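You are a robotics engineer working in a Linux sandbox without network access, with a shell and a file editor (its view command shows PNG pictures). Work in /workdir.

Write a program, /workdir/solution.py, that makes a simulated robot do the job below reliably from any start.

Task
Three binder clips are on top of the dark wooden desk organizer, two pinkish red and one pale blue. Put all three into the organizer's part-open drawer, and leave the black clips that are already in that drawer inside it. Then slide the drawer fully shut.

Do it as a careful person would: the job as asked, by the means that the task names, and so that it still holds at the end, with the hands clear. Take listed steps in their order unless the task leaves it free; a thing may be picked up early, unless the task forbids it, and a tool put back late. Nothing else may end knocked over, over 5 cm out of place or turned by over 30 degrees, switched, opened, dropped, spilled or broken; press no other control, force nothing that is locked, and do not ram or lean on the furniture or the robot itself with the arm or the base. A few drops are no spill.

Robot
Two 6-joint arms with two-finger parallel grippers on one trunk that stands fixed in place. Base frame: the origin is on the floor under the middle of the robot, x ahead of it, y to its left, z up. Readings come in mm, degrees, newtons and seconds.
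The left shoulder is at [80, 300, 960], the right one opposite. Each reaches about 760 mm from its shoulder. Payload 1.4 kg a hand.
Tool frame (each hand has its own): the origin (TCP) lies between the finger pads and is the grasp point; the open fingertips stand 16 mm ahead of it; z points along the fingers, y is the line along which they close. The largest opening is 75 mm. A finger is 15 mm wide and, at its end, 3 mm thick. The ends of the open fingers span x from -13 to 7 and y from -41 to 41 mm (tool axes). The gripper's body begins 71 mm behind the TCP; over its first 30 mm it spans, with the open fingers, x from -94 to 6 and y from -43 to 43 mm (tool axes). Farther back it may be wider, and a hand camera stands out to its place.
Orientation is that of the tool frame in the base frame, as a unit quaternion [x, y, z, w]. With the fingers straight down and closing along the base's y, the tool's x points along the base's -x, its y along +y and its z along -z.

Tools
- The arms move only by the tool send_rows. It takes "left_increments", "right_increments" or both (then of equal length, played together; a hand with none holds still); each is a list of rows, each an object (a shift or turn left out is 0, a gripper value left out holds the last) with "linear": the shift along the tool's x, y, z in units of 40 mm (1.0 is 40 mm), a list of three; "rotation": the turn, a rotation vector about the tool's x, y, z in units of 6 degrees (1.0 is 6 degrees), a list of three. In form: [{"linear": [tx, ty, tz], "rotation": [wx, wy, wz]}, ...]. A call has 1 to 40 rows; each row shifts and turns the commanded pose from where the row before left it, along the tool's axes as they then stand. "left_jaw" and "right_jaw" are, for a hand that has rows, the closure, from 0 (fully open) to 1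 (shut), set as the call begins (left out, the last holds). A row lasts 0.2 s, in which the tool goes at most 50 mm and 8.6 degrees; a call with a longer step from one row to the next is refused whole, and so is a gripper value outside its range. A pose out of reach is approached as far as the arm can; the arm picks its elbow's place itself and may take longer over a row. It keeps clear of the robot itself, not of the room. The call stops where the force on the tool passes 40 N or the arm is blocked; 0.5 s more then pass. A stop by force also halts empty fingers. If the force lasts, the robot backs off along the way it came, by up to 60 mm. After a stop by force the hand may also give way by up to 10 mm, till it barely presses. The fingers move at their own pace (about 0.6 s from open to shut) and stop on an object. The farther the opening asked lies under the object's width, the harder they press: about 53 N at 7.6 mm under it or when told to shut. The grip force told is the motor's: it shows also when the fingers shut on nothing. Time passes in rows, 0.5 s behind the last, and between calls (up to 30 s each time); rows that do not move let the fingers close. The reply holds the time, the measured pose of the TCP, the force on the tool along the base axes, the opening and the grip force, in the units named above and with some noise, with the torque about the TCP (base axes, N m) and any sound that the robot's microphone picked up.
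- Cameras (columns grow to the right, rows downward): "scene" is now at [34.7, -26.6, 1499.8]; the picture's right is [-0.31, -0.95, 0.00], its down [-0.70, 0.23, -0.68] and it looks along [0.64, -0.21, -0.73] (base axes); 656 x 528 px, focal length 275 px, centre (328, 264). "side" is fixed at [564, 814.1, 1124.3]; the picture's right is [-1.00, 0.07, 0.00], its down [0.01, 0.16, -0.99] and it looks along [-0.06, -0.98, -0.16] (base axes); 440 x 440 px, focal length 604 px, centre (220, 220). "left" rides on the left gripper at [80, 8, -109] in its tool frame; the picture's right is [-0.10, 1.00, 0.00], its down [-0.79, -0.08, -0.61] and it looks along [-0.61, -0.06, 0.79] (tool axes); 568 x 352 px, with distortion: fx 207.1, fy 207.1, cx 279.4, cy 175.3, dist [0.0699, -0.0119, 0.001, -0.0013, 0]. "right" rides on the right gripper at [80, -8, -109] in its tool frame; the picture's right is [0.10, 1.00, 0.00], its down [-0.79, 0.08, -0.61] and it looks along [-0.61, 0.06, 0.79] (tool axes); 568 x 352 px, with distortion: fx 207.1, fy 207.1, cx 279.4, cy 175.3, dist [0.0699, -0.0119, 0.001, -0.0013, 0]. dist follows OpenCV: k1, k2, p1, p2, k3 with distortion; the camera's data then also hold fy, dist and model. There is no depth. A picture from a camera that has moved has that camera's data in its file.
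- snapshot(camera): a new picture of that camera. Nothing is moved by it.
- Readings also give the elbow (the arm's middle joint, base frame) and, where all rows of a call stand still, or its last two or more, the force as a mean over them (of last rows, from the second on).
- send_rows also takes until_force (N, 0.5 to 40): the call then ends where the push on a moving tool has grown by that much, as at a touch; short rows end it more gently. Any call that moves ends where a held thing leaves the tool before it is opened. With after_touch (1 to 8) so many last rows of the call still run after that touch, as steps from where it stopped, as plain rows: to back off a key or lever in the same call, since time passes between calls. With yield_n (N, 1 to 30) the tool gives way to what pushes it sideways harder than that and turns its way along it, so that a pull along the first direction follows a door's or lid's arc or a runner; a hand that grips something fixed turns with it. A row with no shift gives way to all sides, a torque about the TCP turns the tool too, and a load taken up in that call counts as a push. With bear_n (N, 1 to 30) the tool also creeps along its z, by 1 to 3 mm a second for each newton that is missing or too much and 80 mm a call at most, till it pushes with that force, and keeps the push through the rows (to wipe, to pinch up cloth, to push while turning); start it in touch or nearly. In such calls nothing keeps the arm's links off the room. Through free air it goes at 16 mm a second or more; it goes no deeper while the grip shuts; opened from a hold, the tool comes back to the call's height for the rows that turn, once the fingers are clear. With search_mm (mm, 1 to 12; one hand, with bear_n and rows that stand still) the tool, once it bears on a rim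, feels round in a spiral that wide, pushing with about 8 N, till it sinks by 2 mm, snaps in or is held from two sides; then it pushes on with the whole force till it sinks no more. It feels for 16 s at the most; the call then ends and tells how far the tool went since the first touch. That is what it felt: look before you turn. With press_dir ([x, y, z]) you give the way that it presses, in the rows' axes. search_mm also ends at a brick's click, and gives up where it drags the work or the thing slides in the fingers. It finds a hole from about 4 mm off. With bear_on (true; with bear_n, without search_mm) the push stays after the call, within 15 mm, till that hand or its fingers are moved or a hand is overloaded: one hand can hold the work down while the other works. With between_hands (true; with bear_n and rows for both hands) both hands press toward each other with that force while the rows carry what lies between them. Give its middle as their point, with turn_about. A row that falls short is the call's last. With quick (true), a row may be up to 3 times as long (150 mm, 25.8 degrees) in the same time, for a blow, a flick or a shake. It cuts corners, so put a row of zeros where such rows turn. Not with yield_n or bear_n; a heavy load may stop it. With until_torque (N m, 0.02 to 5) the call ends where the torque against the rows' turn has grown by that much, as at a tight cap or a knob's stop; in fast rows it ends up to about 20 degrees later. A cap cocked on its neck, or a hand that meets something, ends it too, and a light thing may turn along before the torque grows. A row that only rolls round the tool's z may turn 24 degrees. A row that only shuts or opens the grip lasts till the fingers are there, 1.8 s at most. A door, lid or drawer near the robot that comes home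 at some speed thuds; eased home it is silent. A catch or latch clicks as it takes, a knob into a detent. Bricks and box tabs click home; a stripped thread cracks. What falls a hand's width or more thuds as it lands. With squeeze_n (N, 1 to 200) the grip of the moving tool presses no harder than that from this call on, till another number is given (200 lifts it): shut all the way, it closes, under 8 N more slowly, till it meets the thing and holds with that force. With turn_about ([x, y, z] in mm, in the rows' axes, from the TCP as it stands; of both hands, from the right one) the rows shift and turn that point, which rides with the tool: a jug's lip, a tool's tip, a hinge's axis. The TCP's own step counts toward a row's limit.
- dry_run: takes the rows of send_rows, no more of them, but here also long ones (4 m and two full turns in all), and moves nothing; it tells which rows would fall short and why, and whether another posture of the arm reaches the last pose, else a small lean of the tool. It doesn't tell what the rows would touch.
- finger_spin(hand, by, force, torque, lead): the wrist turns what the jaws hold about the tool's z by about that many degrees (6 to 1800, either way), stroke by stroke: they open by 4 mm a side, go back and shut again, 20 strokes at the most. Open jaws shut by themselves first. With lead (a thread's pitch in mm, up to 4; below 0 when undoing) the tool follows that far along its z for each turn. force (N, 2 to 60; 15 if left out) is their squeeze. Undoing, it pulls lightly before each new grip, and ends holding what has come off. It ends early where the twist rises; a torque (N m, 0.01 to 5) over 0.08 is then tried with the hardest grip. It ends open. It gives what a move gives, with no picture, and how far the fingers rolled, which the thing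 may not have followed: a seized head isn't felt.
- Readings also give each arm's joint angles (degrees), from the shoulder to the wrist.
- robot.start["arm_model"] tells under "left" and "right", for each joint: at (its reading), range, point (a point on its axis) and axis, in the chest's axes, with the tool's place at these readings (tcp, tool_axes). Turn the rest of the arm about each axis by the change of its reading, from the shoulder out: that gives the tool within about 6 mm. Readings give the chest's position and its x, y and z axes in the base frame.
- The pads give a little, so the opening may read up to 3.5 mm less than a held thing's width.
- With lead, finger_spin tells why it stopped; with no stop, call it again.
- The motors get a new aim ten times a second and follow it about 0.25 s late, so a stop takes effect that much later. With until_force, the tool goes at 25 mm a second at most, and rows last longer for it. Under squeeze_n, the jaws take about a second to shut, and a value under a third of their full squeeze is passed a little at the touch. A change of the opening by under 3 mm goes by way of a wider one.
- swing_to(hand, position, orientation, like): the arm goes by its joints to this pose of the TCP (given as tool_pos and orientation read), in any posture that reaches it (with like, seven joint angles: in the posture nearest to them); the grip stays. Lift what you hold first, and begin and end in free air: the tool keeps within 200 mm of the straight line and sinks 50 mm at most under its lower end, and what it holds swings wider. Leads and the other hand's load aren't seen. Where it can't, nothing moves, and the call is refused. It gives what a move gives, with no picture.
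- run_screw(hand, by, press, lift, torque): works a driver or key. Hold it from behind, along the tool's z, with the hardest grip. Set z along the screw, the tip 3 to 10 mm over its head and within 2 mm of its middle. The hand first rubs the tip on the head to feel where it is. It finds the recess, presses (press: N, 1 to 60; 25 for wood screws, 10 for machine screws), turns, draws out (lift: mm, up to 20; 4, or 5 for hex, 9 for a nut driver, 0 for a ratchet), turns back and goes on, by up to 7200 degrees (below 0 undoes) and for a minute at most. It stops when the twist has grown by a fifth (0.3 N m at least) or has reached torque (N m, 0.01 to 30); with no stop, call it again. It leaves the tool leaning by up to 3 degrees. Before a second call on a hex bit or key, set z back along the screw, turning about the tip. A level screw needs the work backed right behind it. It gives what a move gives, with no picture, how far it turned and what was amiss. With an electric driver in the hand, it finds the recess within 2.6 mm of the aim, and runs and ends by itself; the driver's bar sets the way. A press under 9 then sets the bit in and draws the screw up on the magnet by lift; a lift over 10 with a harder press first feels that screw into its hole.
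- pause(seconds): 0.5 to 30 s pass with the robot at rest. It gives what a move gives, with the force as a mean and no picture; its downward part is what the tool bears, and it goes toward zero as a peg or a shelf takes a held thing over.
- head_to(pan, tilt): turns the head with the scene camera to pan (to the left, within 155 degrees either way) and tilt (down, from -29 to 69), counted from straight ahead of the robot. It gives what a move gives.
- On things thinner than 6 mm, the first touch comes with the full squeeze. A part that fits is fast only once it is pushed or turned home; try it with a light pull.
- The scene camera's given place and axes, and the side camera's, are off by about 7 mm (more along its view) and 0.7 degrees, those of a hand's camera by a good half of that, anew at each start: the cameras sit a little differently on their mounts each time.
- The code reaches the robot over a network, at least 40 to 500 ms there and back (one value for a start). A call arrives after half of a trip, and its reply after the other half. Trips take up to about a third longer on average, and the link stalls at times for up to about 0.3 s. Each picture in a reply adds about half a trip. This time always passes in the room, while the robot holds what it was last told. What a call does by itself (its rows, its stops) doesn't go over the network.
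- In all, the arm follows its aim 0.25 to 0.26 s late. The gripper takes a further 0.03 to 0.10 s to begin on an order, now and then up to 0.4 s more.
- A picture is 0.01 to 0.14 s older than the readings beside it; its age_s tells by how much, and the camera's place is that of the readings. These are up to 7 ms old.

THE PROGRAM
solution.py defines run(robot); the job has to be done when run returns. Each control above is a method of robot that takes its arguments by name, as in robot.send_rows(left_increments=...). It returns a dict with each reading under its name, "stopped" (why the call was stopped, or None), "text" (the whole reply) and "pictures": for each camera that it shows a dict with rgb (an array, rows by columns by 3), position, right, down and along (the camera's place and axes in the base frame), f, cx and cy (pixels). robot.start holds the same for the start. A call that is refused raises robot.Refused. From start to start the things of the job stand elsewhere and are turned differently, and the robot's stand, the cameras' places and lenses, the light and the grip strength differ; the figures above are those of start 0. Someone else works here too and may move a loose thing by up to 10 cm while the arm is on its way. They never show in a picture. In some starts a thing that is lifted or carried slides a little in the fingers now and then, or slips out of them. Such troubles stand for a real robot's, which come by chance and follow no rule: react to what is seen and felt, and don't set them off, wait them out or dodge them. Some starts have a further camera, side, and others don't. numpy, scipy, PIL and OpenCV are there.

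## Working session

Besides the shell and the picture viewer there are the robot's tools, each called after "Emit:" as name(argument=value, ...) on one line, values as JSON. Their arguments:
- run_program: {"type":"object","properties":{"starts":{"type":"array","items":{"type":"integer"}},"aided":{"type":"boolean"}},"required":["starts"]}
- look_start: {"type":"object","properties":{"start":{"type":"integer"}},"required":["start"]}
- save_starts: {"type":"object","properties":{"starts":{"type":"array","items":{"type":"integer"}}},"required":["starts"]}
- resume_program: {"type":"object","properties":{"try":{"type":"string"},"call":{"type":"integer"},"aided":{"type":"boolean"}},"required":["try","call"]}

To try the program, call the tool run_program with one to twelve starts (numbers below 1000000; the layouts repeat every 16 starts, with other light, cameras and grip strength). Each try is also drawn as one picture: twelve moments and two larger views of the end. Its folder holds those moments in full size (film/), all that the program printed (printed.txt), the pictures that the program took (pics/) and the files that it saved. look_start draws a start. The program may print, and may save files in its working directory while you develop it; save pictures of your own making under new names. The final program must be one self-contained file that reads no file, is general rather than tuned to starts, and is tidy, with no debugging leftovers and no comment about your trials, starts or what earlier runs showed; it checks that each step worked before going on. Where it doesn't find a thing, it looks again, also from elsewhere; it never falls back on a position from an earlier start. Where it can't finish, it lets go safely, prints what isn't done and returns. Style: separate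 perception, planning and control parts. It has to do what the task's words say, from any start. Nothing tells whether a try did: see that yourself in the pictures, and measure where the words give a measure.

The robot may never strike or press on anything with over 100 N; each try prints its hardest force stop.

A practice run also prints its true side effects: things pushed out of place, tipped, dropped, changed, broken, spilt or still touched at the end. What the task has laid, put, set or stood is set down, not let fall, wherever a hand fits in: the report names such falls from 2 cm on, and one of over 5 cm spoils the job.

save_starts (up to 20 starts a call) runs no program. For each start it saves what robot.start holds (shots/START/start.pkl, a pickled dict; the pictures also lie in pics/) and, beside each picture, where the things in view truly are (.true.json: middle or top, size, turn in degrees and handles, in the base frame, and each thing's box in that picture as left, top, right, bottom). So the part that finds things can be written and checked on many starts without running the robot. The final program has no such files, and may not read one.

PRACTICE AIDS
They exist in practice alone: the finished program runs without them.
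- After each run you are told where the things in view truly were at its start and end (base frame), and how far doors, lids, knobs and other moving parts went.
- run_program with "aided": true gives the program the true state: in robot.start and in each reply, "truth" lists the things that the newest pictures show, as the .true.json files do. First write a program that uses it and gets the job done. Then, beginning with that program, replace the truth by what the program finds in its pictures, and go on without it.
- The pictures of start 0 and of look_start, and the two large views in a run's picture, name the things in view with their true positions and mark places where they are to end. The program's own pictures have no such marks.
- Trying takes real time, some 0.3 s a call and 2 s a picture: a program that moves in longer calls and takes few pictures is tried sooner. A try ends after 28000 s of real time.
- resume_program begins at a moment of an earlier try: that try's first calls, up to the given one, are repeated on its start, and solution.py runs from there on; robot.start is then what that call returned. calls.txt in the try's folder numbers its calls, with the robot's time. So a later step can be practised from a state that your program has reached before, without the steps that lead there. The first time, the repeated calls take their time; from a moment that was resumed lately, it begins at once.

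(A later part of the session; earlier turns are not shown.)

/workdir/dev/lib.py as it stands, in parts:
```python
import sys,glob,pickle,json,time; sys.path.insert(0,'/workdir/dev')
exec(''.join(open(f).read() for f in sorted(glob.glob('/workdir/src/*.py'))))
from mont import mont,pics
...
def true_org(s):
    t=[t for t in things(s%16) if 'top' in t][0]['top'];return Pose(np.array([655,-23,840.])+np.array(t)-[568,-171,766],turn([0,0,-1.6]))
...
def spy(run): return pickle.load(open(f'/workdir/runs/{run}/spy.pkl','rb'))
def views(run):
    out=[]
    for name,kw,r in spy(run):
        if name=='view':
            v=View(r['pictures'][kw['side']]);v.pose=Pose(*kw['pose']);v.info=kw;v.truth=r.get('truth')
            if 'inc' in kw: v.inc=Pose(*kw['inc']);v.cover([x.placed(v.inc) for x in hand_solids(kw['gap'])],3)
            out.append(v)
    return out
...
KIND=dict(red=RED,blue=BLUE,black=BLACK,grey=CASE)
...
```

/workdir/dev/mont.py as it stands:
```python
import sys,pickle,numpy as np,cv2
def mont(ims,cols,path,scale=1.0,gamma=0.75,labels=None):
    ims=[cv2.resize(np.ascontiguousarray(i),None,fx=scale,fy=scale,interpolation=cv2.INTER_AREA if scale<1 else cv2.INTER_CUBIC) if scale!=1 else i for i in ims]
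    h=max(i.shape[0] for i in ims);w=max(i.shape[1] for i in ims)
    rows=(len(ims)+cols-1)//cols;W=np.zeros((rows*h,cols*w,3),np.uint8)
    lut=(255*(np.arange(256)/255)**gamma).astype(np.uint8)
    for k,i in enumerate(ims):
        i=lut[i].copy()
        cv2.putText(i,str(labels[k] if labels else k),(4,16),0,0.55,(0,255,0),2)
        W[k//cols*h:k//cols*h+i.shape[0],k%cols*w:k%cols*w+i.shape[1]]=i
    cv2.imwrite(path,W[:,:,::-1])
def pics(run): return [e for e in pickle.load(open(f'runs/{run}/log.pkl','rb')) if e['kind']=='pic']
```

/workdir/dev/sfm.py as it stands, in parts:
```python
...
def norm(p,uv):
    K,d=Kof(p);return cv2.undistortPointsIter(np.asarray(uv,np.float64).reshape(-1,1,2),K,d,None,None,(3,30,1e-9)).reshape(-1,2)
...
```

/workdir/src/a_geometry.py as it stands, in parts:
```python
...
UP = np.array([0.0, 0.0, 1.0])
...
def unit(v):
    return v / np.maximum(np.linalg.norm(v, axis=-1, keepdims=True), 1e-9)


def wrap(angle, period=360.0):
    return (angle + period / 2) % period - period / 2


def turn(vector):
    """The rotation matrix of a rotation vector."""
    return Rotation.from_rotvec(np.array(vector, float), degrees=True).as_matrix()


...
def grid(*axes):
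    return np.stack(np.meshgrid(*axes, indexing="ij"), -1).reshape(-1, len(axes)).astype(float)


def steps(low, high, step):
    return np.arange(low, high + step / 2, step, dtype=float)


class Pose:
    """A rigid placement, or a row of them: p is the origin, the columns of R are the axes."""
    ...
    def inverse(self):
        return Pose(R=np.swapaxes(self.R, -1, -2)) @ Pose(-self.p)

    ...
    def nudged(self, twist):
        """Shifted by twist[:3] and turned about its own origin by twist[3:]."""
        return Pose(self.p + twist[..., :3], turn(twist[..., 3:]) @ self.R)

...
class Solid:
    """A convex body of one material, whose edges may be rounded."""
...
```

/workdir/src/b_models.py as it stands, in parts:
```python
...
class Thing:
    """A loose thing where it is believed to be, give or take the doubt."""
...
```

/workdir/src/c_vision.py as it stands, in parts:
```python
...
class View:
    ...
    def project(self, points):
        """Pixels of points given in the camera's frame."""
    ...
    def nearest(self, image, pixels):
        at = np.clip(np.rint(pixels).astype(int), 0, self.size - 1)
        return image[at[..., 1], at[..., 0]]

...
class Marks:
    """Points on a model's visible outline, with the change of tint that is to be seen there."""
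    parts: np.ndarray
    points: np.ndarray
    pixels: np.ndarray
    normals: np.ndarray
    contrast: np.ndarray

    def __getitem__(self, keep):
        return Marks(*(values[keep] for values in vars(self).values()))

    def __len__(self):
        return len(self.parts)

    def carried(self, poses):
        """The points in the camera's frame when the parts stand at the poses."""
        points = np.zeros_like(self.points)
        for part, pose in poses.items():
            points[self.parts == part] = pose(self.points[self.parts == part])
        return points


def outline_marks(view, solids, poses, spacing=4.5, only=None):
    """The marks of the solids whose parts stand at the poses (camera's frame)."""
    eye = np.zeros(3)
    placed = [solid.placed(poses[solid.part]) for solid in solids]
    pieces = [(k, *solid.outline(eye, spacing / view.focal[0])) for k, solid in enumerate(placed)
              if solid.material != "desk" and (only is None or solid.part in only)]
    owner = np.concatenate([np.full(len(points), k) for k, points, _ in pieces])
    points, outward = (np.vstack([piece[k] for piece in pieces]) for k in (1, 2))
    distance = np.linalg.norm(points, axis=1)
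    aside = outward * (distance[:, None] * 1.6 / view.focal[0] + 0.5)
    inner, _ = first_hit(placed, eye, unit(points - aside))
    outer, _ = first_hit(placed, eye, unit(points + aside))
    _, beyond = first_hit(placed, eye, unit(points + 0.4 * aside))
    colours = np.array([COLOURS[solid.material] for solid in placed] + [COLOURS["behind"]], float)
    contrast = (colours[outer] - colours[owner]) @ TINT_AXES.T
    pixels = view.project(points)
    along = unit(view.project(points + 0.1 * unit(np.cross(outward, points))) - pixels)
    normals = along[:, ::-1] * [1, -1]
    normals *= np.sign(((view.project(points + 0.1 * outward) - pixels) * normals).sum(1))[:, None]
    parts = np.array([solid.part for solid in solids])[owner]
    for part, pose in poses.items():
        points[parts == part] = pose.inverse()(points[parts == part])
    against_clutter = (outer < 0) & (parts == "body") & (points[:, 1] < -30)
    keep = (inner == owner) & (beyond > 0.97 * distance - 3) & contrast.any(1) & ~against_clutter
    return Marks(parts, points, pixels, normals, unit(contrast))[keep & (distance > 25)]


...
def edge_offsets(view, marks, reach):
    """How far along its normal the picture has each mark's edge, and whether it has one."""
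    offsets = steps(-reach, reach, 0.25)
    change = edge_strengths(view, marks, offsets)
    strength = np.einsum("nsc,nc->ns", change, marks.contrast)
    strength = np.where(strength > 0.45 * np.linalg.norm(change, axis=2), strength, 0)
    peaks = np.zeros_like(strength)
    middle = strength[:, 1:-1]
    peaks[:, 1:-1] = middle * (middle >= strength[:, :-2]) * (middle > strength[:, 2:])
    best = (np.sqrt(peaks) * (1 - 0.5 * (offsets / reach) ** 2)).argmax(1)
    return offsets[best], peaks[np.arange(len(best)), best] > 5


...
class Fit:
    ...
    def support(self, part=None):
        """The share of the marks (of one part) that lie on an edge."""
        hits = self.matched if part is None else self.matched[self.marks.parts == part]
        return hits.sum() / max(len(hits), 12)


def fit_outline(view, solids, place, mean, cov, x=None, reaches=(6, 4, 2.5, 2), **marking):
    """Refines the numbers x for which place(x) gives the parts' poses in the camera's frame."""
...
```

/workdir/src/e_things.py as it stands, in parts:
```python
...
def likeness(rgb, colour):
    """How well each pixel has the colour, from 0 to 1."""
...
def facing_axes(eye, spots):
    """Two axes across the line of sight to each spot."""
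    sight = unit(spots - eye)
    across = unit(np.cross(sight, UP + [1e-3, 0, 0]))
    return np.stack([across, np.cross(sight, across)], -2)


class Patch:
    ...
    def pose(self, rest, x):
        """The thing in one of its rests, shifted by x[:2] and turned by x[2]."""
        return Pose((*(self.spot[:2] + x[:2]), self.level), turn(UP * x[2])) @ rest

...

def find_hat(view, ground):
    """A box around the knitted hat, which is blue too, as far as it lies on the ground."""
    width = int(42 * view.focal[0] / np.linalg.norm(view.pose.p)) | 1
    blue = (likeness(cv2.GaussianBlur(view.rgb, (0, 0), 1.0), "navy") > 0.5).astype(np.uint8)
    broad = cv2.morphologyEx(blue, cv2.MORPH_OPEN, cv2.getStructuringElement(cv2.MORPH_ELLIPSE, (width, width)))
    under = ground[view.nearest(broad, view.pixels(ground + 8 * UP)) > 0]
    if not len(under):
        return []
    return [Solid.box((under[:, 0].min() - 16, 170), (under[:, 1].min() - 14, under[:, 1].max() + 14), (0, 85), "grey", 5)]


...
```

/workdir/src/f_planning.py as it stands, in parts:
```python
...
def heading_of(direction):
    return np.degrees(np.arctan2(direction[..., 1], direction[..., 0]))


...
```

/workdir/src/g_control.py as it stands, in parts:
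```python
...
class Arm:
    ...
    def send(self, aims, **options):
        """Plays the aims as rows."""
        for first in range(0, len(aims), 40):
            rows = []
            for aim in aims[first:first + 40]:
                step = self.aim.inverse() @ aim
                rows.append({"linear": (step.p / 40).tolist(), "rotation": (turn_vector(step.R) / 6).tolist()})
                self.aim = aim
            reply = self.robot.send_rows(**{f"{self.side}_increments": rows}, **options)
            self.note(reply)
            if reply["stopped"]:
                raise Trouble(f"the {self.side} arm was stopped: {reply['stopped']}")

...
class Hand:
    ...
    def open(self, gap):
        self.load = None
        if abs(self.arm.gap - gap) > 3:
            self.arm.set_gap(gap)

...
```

```bash
cd /workdir; python3 - <<'E'
import sys; sys.path.insert(0,'dev')
from lib import *
L=spy('011_start20')
for n,kw,r in L[60:70]:
    if n=='view': print(json.dumps(r['truth'])[:1500]);break
import re,collections
C=collections.Counter()
for run in ['010_start0','011_start20','011_start21','011_start23','011_start26','007_start0','008_start0']:
    try: L=spy(run)
    except Exception as e: continue
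    for n,kw,r in L:
        if n=='send_rows' and isinstance(r,dict):
            for l in r['text'].split('\n'): C[re.sub(r'[-\d.]+','#',l)[:110]]+=1
for k,v in C.items(): print(v,k)
print(L[0][2].keys())
E
grep -rhi "reach\|short" runs/00*/printed.txt runs/00*/calls.txt | cut -c1-250 | head
```

```text
[{"name": "binder clip", "centre": [582.0, -265.0, 784.0], "size": [41.0, 22.0, 36.0], "yaw": -95.0, "tilt": 0, "foot_top_z": [766.0, 802.0]}, {"name": "clip drawer", "top": [618.0, -171.0, 766.0], "size": [256.0, 132.0], "yaw": -92.0}, {"name": "binder clip", "centre": [745.0, 218.0, 858.0], "size": [32.0, 22.0, 36.0], "yaw": -149.0, "tilt": 0, "foot_top_z": [840.0, 876.0]}, {"name": "binder clip", "centre": [591.0, -78.0, 820.0], "size": [41.0, 22.0, 36.0], "yaw": -97.0, "tilt": 10, "foot_top_z": [800.0, 839.0]}, {"name": "clip drawer", "centre": [589.0, -170.0, 782.0], "handles": [[524.0, -168.0, 789.0]], "moves": "slides", "axis": [-1.0, 0.03, 0.0], "now": 80.0, "shut_open": [0.0, 110.0]}, {"name": "binder clip", "centre": [613.0, -81.0, 784.0], "size": [32.0, 22.0, 36.0], "yaw": -90.0, "tilt": 0, "foot_top_z": [766.0, 802.0]}, {"name": "glasses case", "centre": [657.0, -127.0, 850.0], "size": [165.0, 62.0, 20.0], "yaw": -88.0, "tilt": 0, "foot_top_z": [840.0, 860.0]}, {"name": "glasses case lid", "centre": [657.0, -127.0, 870.0], "handles": [[626.0, -128.0, 866.0]], "moves": "turns", "axis": [-0.03, 1.0, 0.0], "pivot": [688.0, -126.0, 860.0], "now": -0.0, "shut_open": [0.0, 100.0]}, {"name": "binder clip", "centre": [632.0, -141.0, 784.0], "size": [32.0, 22.0, 36.0], "yaw": -50.0, "tilt": 0, "foot_top_z": [766.0, 802.0]}, {"name": "binder clip", "centre": [610.0, -201.0, 784.0], "size": [32.0, 22.0, 36.0], "yaw": -10.0, "tilt": 0, "foot_top_z": [766.0, 802.0]}, {"name":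 
727 time_s: #
727 left_tool_pos: [#, #, #]
727 left_orientation: [#, #, #, #]
727 left_force: [#, #, #]
130 left_mean force: [#, #, #]
727 left_moment: [#, #, #]
727 left_finger_gap: #
727 left_grasp_force: #
727 left_joint angles: [#, #, #, #, #, #, #]
727 left_elbow: [#, #, #]
727 right_tool_pos: [#, #, #]
727 right_orientation: [#, #, #, #]
727 right_force: [#, #, #]
130 right_mean force: [#, #, #]
727 right_moment: [#, #, #]
727 right_finger_gap: #
727 right_grasp_force: #
727 right_joint angles: [#, #, #, #, #, #, #]
727 right_elbow: [#, #, #]
453 left joints allow a turn about the tool's z of: [#, #]
727 chest position: [#, #, #]
727 chest axes: [[#, #, #], [#, #, #], [#, #, #]]
727 head pan, tilt: [#, #]
274 right joints allow a turn about the tool's z of: [#, #]
2 heard: thud
4 left hand out of reach, approached as far as the arm can: row # (row #: the arm can't take that pose from this
dict_keys(['stopped', 'text', 'time_s', 'left_tool_pos', 'left_orientation', 'left_force', 'left_moment', 'left_finger_gap', 'left_grasp_force', 'left_joint angles', 'left_elbow', 'right_tool_pos', 'right_orientation', 'right_force', 'right_moment', 'right_finger_gap', 'right_grasp_force', 'right_joint angles', 'right_elbow', 'chest position', 'chest axes', 'head pan, tilt', 'truth', 'pictures', 'arm_model'])
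{'stopped': None, 'text': "left hand would fall short: row 1, 2, 3 (row 1: the arm can't take that pose from this posture; short by 75.0 mm and 0.0 degrees; no clear posture reaches the last pose from here)", 'left hand would fall short': "row 1, 2, 
every row is in reach
```

```bash
cd /workdir; cat >> dev/lib.py <<'E'
def run_org(run):
    return true_org(int(run.split('start')[1]))
def tclips(v,O):
    """true clips: centre (O frame), length, yaw, tilt"""
    return [(O.inverse()(t['centre']),t['size'][0],t['yaw']+1.6,t['tilt']) for t in v.truth if t['name']=='binder clip']
def allruns(pat): return sorted(f.split('/')[-2] for p in pat for f in glob.glob(f'/workdir/runs/{p}*/spy.pkl'))
E
cat > dev/held.py <<'E'
import sys; sys.path.insert(0,'/workdir/dev')
from lib import *
np.set_printoptions(precision=1)
for run in allruns(sys.argv[1:]):
    O=run_org(run);print(run,end=':');last=-9
    for k,v in enumerate(views(run)):
        if v.info.get('load'):
            c,p,R=v.info['load'];T=Pose(*v.info['tool']);P=T@Pose(p,R);e=P((0,0,18))
            t=min(tclips(v,O),key=lambda t:np.linalg.norm(t[0]-e));H=turn(UP*heading_of(T.R[:,2]))
            if k!=last+1: print('\n  ',v.info['side'][0],c[0],'w%.0f'%v.info['gap'],end='')
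            last=k;print(' V%d'%k,(t[0]-e)@H,'yaw%.0f'%wrap(t[2]-heading_of(P.R[:,0]),180),'tilt%d/%.0f'%(t[3],np.degrees(np.arccos(P.R[2,2]))),end='')
    print()
E
python3 dev/held.py 010 011; python3 - <<'E'
import sys; sys.path.insert(0,'/workdir/dev')
from lib import *
for run in allruns(['01']):
    for k,(n,kw,r) in enumerate(spy(run)):
        if n=='send_rows' and isinstance(r,dict) and 'out of reach' in r['text']: print(run,k,[l for l in r['text'].split('\n') if 'out of reach' in l],[x for x in r if 'reach' in x])
E
```

```text
010_start0:
   l r w18 V5 [-1.  -0.8 -0.4] yaw0 tilt7/7 V6 [-0.1  0.2 -0.3] yaw-1 tilt13/12
   r r w17 V10 [2.  0.1 1.4] yaw-1 tilt10/11 V11 [ 2.4 -0.   2. ] yaw-0 tilt10/11
   l b w17 V15 [-0.1  0.3 -0.2] yaw-1 tilt3/3 V16 [-1.   0.2  0.4] yaw-2 tilt3/3
011_start20:
   r r w16 V5 [ 1.8 -0.9 -1.1] yaw1 tilt13/13 V6 [ 1.5  0.1 -1.5] yaw0 tilt13/12
   l r w16 V11 [ 8.9 -0.4 -1.4] yaw1 tilt9/9 V12 [ 9.3 -0.5 -1.5] yaw1 tilt10/9
   l b w12 V16 [ 3.1 -0.   2.1] yaw4 tilt4/5 V17 [5.3 1.6 0.3] yaw3 tilt4/5
   r b w17 V21 [-0.1 -0.   1.8] yaw1 tilt1/0 V22 [-0.1 -1.   1.1] yaw0 tilt1/1
   l b w12 V27 [ 9.2 -0.8  4.9] yaw4 tilt2/3 V28 [11.1  1.8  0.1] yaw4 tilt2/3
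   r b w18 V32 [-2.5 -1.7 -0.4] yaw2 tilt15/15 V33 [-1.5 -0.4  0. ] yaw2 tilt15/15
011_start21:
   l r w17 V5 [-3.3  2.1  0.4] yaw-1 tilt1/1 V6 [-4.1  1.5  0.6] yaw0 tilt0/0
   r r w16 V10 [ 0.4 -0.6 -1.5] yaw-0 tilt7/8 V11 [ 0.7 -0.6  0. ] yaw-0 tilt7/8
   r b w12 V15 [ 1.6 -0.4 -0.5] yaw-1 tilt5/5 V16 [ 2.2 -0.3 -0.6] yaw-0 tilt5/5
011_start23:
   r b w12 V5 [ 2.2 -1.   0.4] yaw1 tilt16/16 V6 [ 3.5  1.3 -0.2] yaw1 tilt16/15
   r r w17 V10 [ 1.4 -0.1  0.5] yaw-1 tilt10/10 V11 [ 1.1 -1.1  0.3] yaw-0 tilt10/11
   l r w16 V15 [ 9.  -3.2  7.1] yaw-1 tilt3/2 V16 [ 9.3 -3.   4.9] yaw-1 tilt1/0
   r r w17 V20 [ 4.7 -0.3  0.4] yaw2 tilt7/7 V21 [ 3.6 -0.5  0.5] yaw2 tilt2/3
011_start26:
   l b w17 V5 [-0.1  0.5  0.4] yaw1 tilt7/7 V6 [-0.5  0.7 -0.5] yaw1 tilt8/7
   l r w17 V10 [ 3.2  0.  -0.1] yaw1 tilt7/7 V11 [1.3 0.1 1.3] yaw1 tilt8/8
   r r w17 V15 [1.9 6.  1.1] yaw1 tilt7/7 V16 [3.3 1.7 0.7] yaw0 tilt8/8
   l r w17 V20 [5.2 0.8 1.3] yaw-1 tilt5/5 V21 [5.4 1.1 1.7] yaw-2 tilt5/5
   r r w17 V25 [ 2.5 -0.8  0.3] yaw0 tilt10/10 V26 [3.3 0.3 0.8] yaw1 tilt5/5
```

```bash
cd /workdir; cat > /tmp/t11.py <<'E'
import sys; sys.path.insert(0,'/workdir/dev')
from lib import *
ims=[];lab=[]
for run,ks in (('011_start20',(4,5,10,11,12,15,16,20,21)),('011_start23',(4,5,9,10,14,15)),('011_start26',(4,5,9,10,20))):
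    V=views(run)
    for k in ks:
        v=V[k];c=v.project(v.inc((0,0,12))).astype(int)
        im=v.rgb[max(c[1]-70,0):c[1]+45,c[0]-65:c[0]+65].astype(np.uint8)[::-1,::-1]
        ims.append(cv2.resize(im,None,fx=2.6,fy=2.6,interpolation=cv2.INTER_CUBIC));lab.append(run[-2:]+'/%d'%k)
mont(ims,5,'v/a.png',labels=lab)
E
python3 /tmp/t11.py
```

```text
(no output)
```

View /workdir/v/a.png

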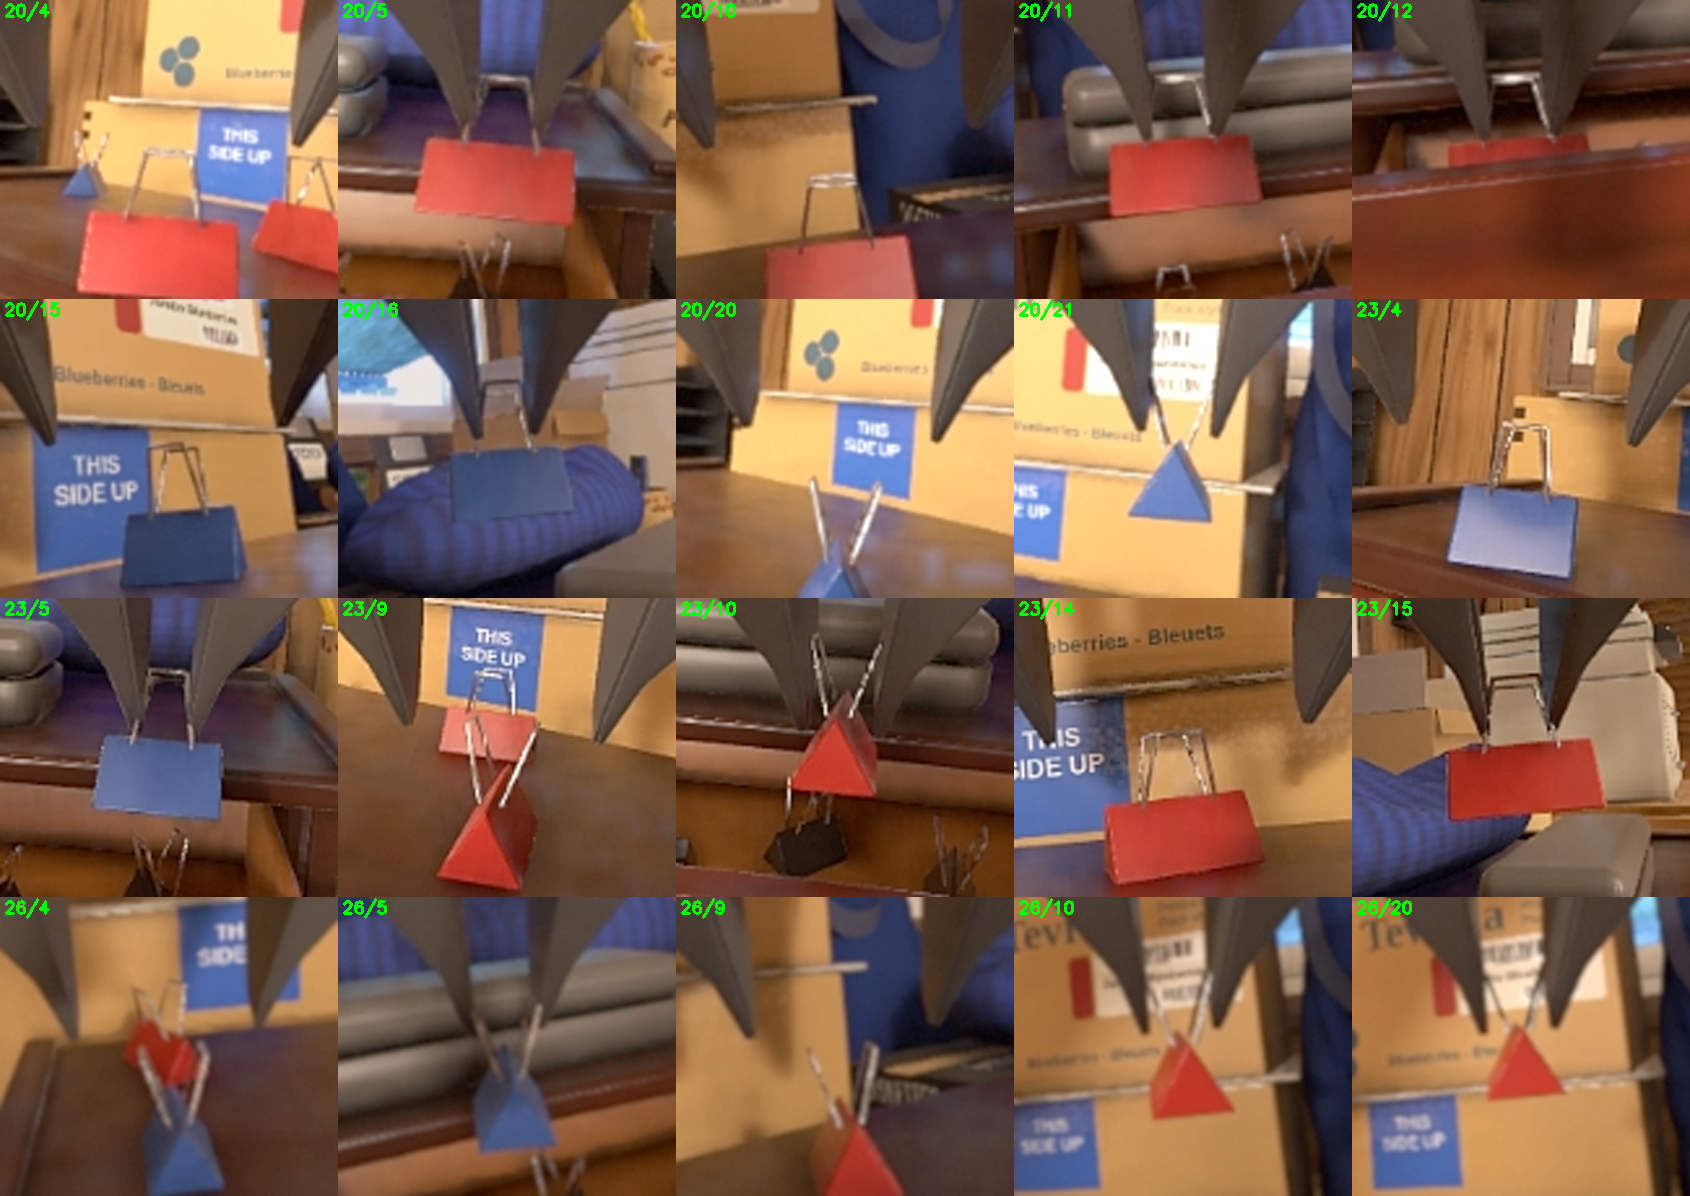

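```bash
cd /workdir; python3 - <<'E'
def sub(p,a,b):
    p='/workdir/src/'+p;s=open(p).read();assert a in s,a;open(p,'w').write(s.replace(a,b))
sub('c_vision.py','''    keep = (inner == owner) & (beyond > 0.97 * distance - 3) & contrast.any(1) & ~against_clutter
    return Marks(parts, points, pixels, normals, unit(contrast))[keep & (distance > 25)]''','''    keep = (inner == owner) & (beyond > 0.97 * distance - 3) & contrast.any(1) & ~against_clutter
    contrast[parts == "loose"] = 0
    return Marks(parts, points, pixels, normals, unit(contrast))[keep & (distance > 25)]''')
sub('c_vision.py','''    strength = np.einsum("nsc,nc->ns", change, marks.contrast)
    strength = np.where(strength > 0.45 * np.linalg.norm(change, axis=2), strength, 0)
''','''    strength, size = np.einsum("nsc,nc->ns", change, marks.contrast), np.linalg.norm(change, axis=2)
    strength = np.where(marks.contrast.any(1)[:, None], strength * (strength > 0.45 * size), size)
''')
sub('c_vision.py','with the change of tint that is to be seen there."""','with the change of tint that is to be seen there (0 for any)."""')
sub('e_things.py','''def find_hat(''','''def fit_clip(view, clip, spread):
    """A nearby clip's pose from the edges of its silhouette, whose size tells the distance; and the support.

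    The spread is how far the clip may be off in shift and turn, in the organizer's axes."""
    camera, body = view.pose.inverse(), [Solid(clip.kind.corners, "grey", part="loose")]

    def place(x):
        return {"loose": camera @ clip.pose.nudged(x)}

    marks = outline_marks(view, body, place(np.zeros(6)), 2.5)
    sight = unit(clip.middle - view.pose.p)
    shifts = grid(steps(-12, 12, 3), steps(-10, 10, 1), steps(-14, 14, 1)) @ [sight, *facing_axes(view.pose.p, clip.middle)]
    pixels = view.project(place(np.zeros(6))["loose"](marks.points) + (shifts @ view.pose.R)[:, None])
    inside, outside = pixels - 1.5 * marks.normals, pixels + 1.5 * marks.normals
    edges = np.tanh(np.linalg.norm(view.nearest(view.tint, outside) - view.nearest(view.tint, inside), axis=-1) / 25)
    scores = (edges * view.nearest(view.likeness(clip.kind.colour), inside - marks.normals)).mean(1)
    x = np.r_[shifts[(scores - 0.01 * ((shifts / spread[:3]) ** 2).sum(1)).argmax()], 0, 0, 0]
    fit = fit_outline(view, body, place, np.zeros(6), np.diag(np.square(spread)), x, reaches=(3, 2, 1.5), spacing=1.5)
    return clip.pose.nudged(fit.x), min(fit.support(), 1.5 * scores.max())


def find_hat(''')
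E
cat > dev/held.py <<'E'
import sys; sys.path.insert(0,'/workdir/dev')
from lib import *
np.set_printoptions(precision=1)
ims=[];lab=[]
for run in allruns(sys.argv[1:]):
    O=run_org(run);print(run,end=':');last=-9
    for k,v in enumerate(views(run)):
        if v.info.get('load'):
            c,p,R=v.info['load'];T=Pose(*v.info['tool']);P=T@Pose(p,R);e=P((0,0,18))
            t=min(tclips(v,O),key=lambda t:np.linalg.norm(t[0]-e));H=turn(UP*heading_of(T.R[:,2]))
            if k!=last+1:
                Q,s=fit_clip(v,Thing(KIND[c],P),np.array([7,7,5,4,4,4.]))
                print('\n  ',v.info['side'][0],c[0],'w%.0f'%v.info['gap'],'V%d'%k,(t[0]-e)@H,'->',(t[0]-Q((0,0,18)))@H,'s%.2f'%s,'yaw%.0f'%wrap(t[2]-heading_of(Q.R[:,0]),180),'tilt%d/%.0f'%(t[3],np.degrees(np.arccos(Q.R[2,2]))),end='')
            last=k
    print()
E
python3 dev/held.py 010 011
```

```text
010_start0:
   l r w18 V5 [-1.  -0.8 -0.4] -> [ 2.  -1.2 -1.1] s0.89 yaw1 tilt7/7
   r r w17 V10 [2.  0.1 1.4] -> [ 1.1  0.3 -0. ] s0.90 yaw-1 tilt10/11
   l b w17 V15 [-0.1  0.3 -0.2] -> [ 2.7 -0.2 -1.2] s0.92 yaw0 tilt3/3
011_start20:
   r r w16 V5 [ 1.8 -0.9 -1.1] -> [ 0.  -0.8 -0.6] s1.00 yaw-0 tilt13/15
   l r w16 V11 [ 8.9 -0.4 -1.4] -> [-0.1 -0.5  0. ] s1.00 yaw1 tilt9/13
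   l b w12 V16 [ 3.1 -0.   2.1] -> [-1.2  0.4  1.7] s0.89 yaw3 tilt4/6
   r b w17 V21 [-0.1 -0.   1.8] -> [-3.  -0.5  1.6] s1.00 yaw0 tilt1/1
   l b w12 V27 [ 9.2 -0.8  4.9] -> [ 1.2 -1.   2.1] s0.77 yaw2 tilt2/2
   r b w18 V32 [-2.5 -1.7 -0.4] -> [-2.8 -1.7 -0.5] s0.89 yaw1 tilt15/15
011_start21:
   l r w17 V5 [-3.3  2.1  0.4] -> [-4.1  2.6  1.1] s0.71 yaw1 tilt1/2
   r r w16 V10 [ 0.4 -0.6 -1.5] -> [-0.3 -0.3 -0.4] s1.00 yaw-1 tilt7/8
   r b w12 V15 [ 1.6 -0.4 -0.5] -> [-2.5 -0.3  1. ] s1.00 yaw-1 tilt5/8
011_start23:
   r b w12 V5 [ 2.2 -1.   0.4] -> [ 0.9 -1.  -0.8] s1.00 yaw-0 tilt16/17
   r r w17 V10 [ 1.4 -0.1  0.5] -> [ 0.   0.  -0.2] s0.85 yaw-1 tilt10/10
   l r w16 V15 [ 9.  -3.2  7.1] -> [ 6.7 -3.5  6.3] s0.99 yaw-1 tilt3/3
   r r w17 V20 [ 4.7 -0.3  0.4] -> [ 2.2 -0.3 -0.5] s0.96 yaw1 tilt7/7
011_start26:
   l b w17 V5 [-0.1  0.5  0.4] -> [ 1.2  0.  -0.1] s0.97 yaw1 tilt7/7
   l r w17 V10 [ 3.2  0.  -0.1] -> [ 0.3  0.1 -0.5] s0.96 yaw0 tilt7/7
   r r w17 V15 [1.9 6.  1.1] -> [ 1.8  6.3 -0.6] s0.90 yaw0 tilt7/7
   l r w17 V20 [5.2 0.8 1.3] -> [ 0.9  0.4 -0.1] s1.00 yaw1 tilt5/3
   r r w17 V25 [ 2.5 -0.8  0.3] -> [ 1.  -0.8 -0.3] s0.88 yaw0 tilt10/10
```

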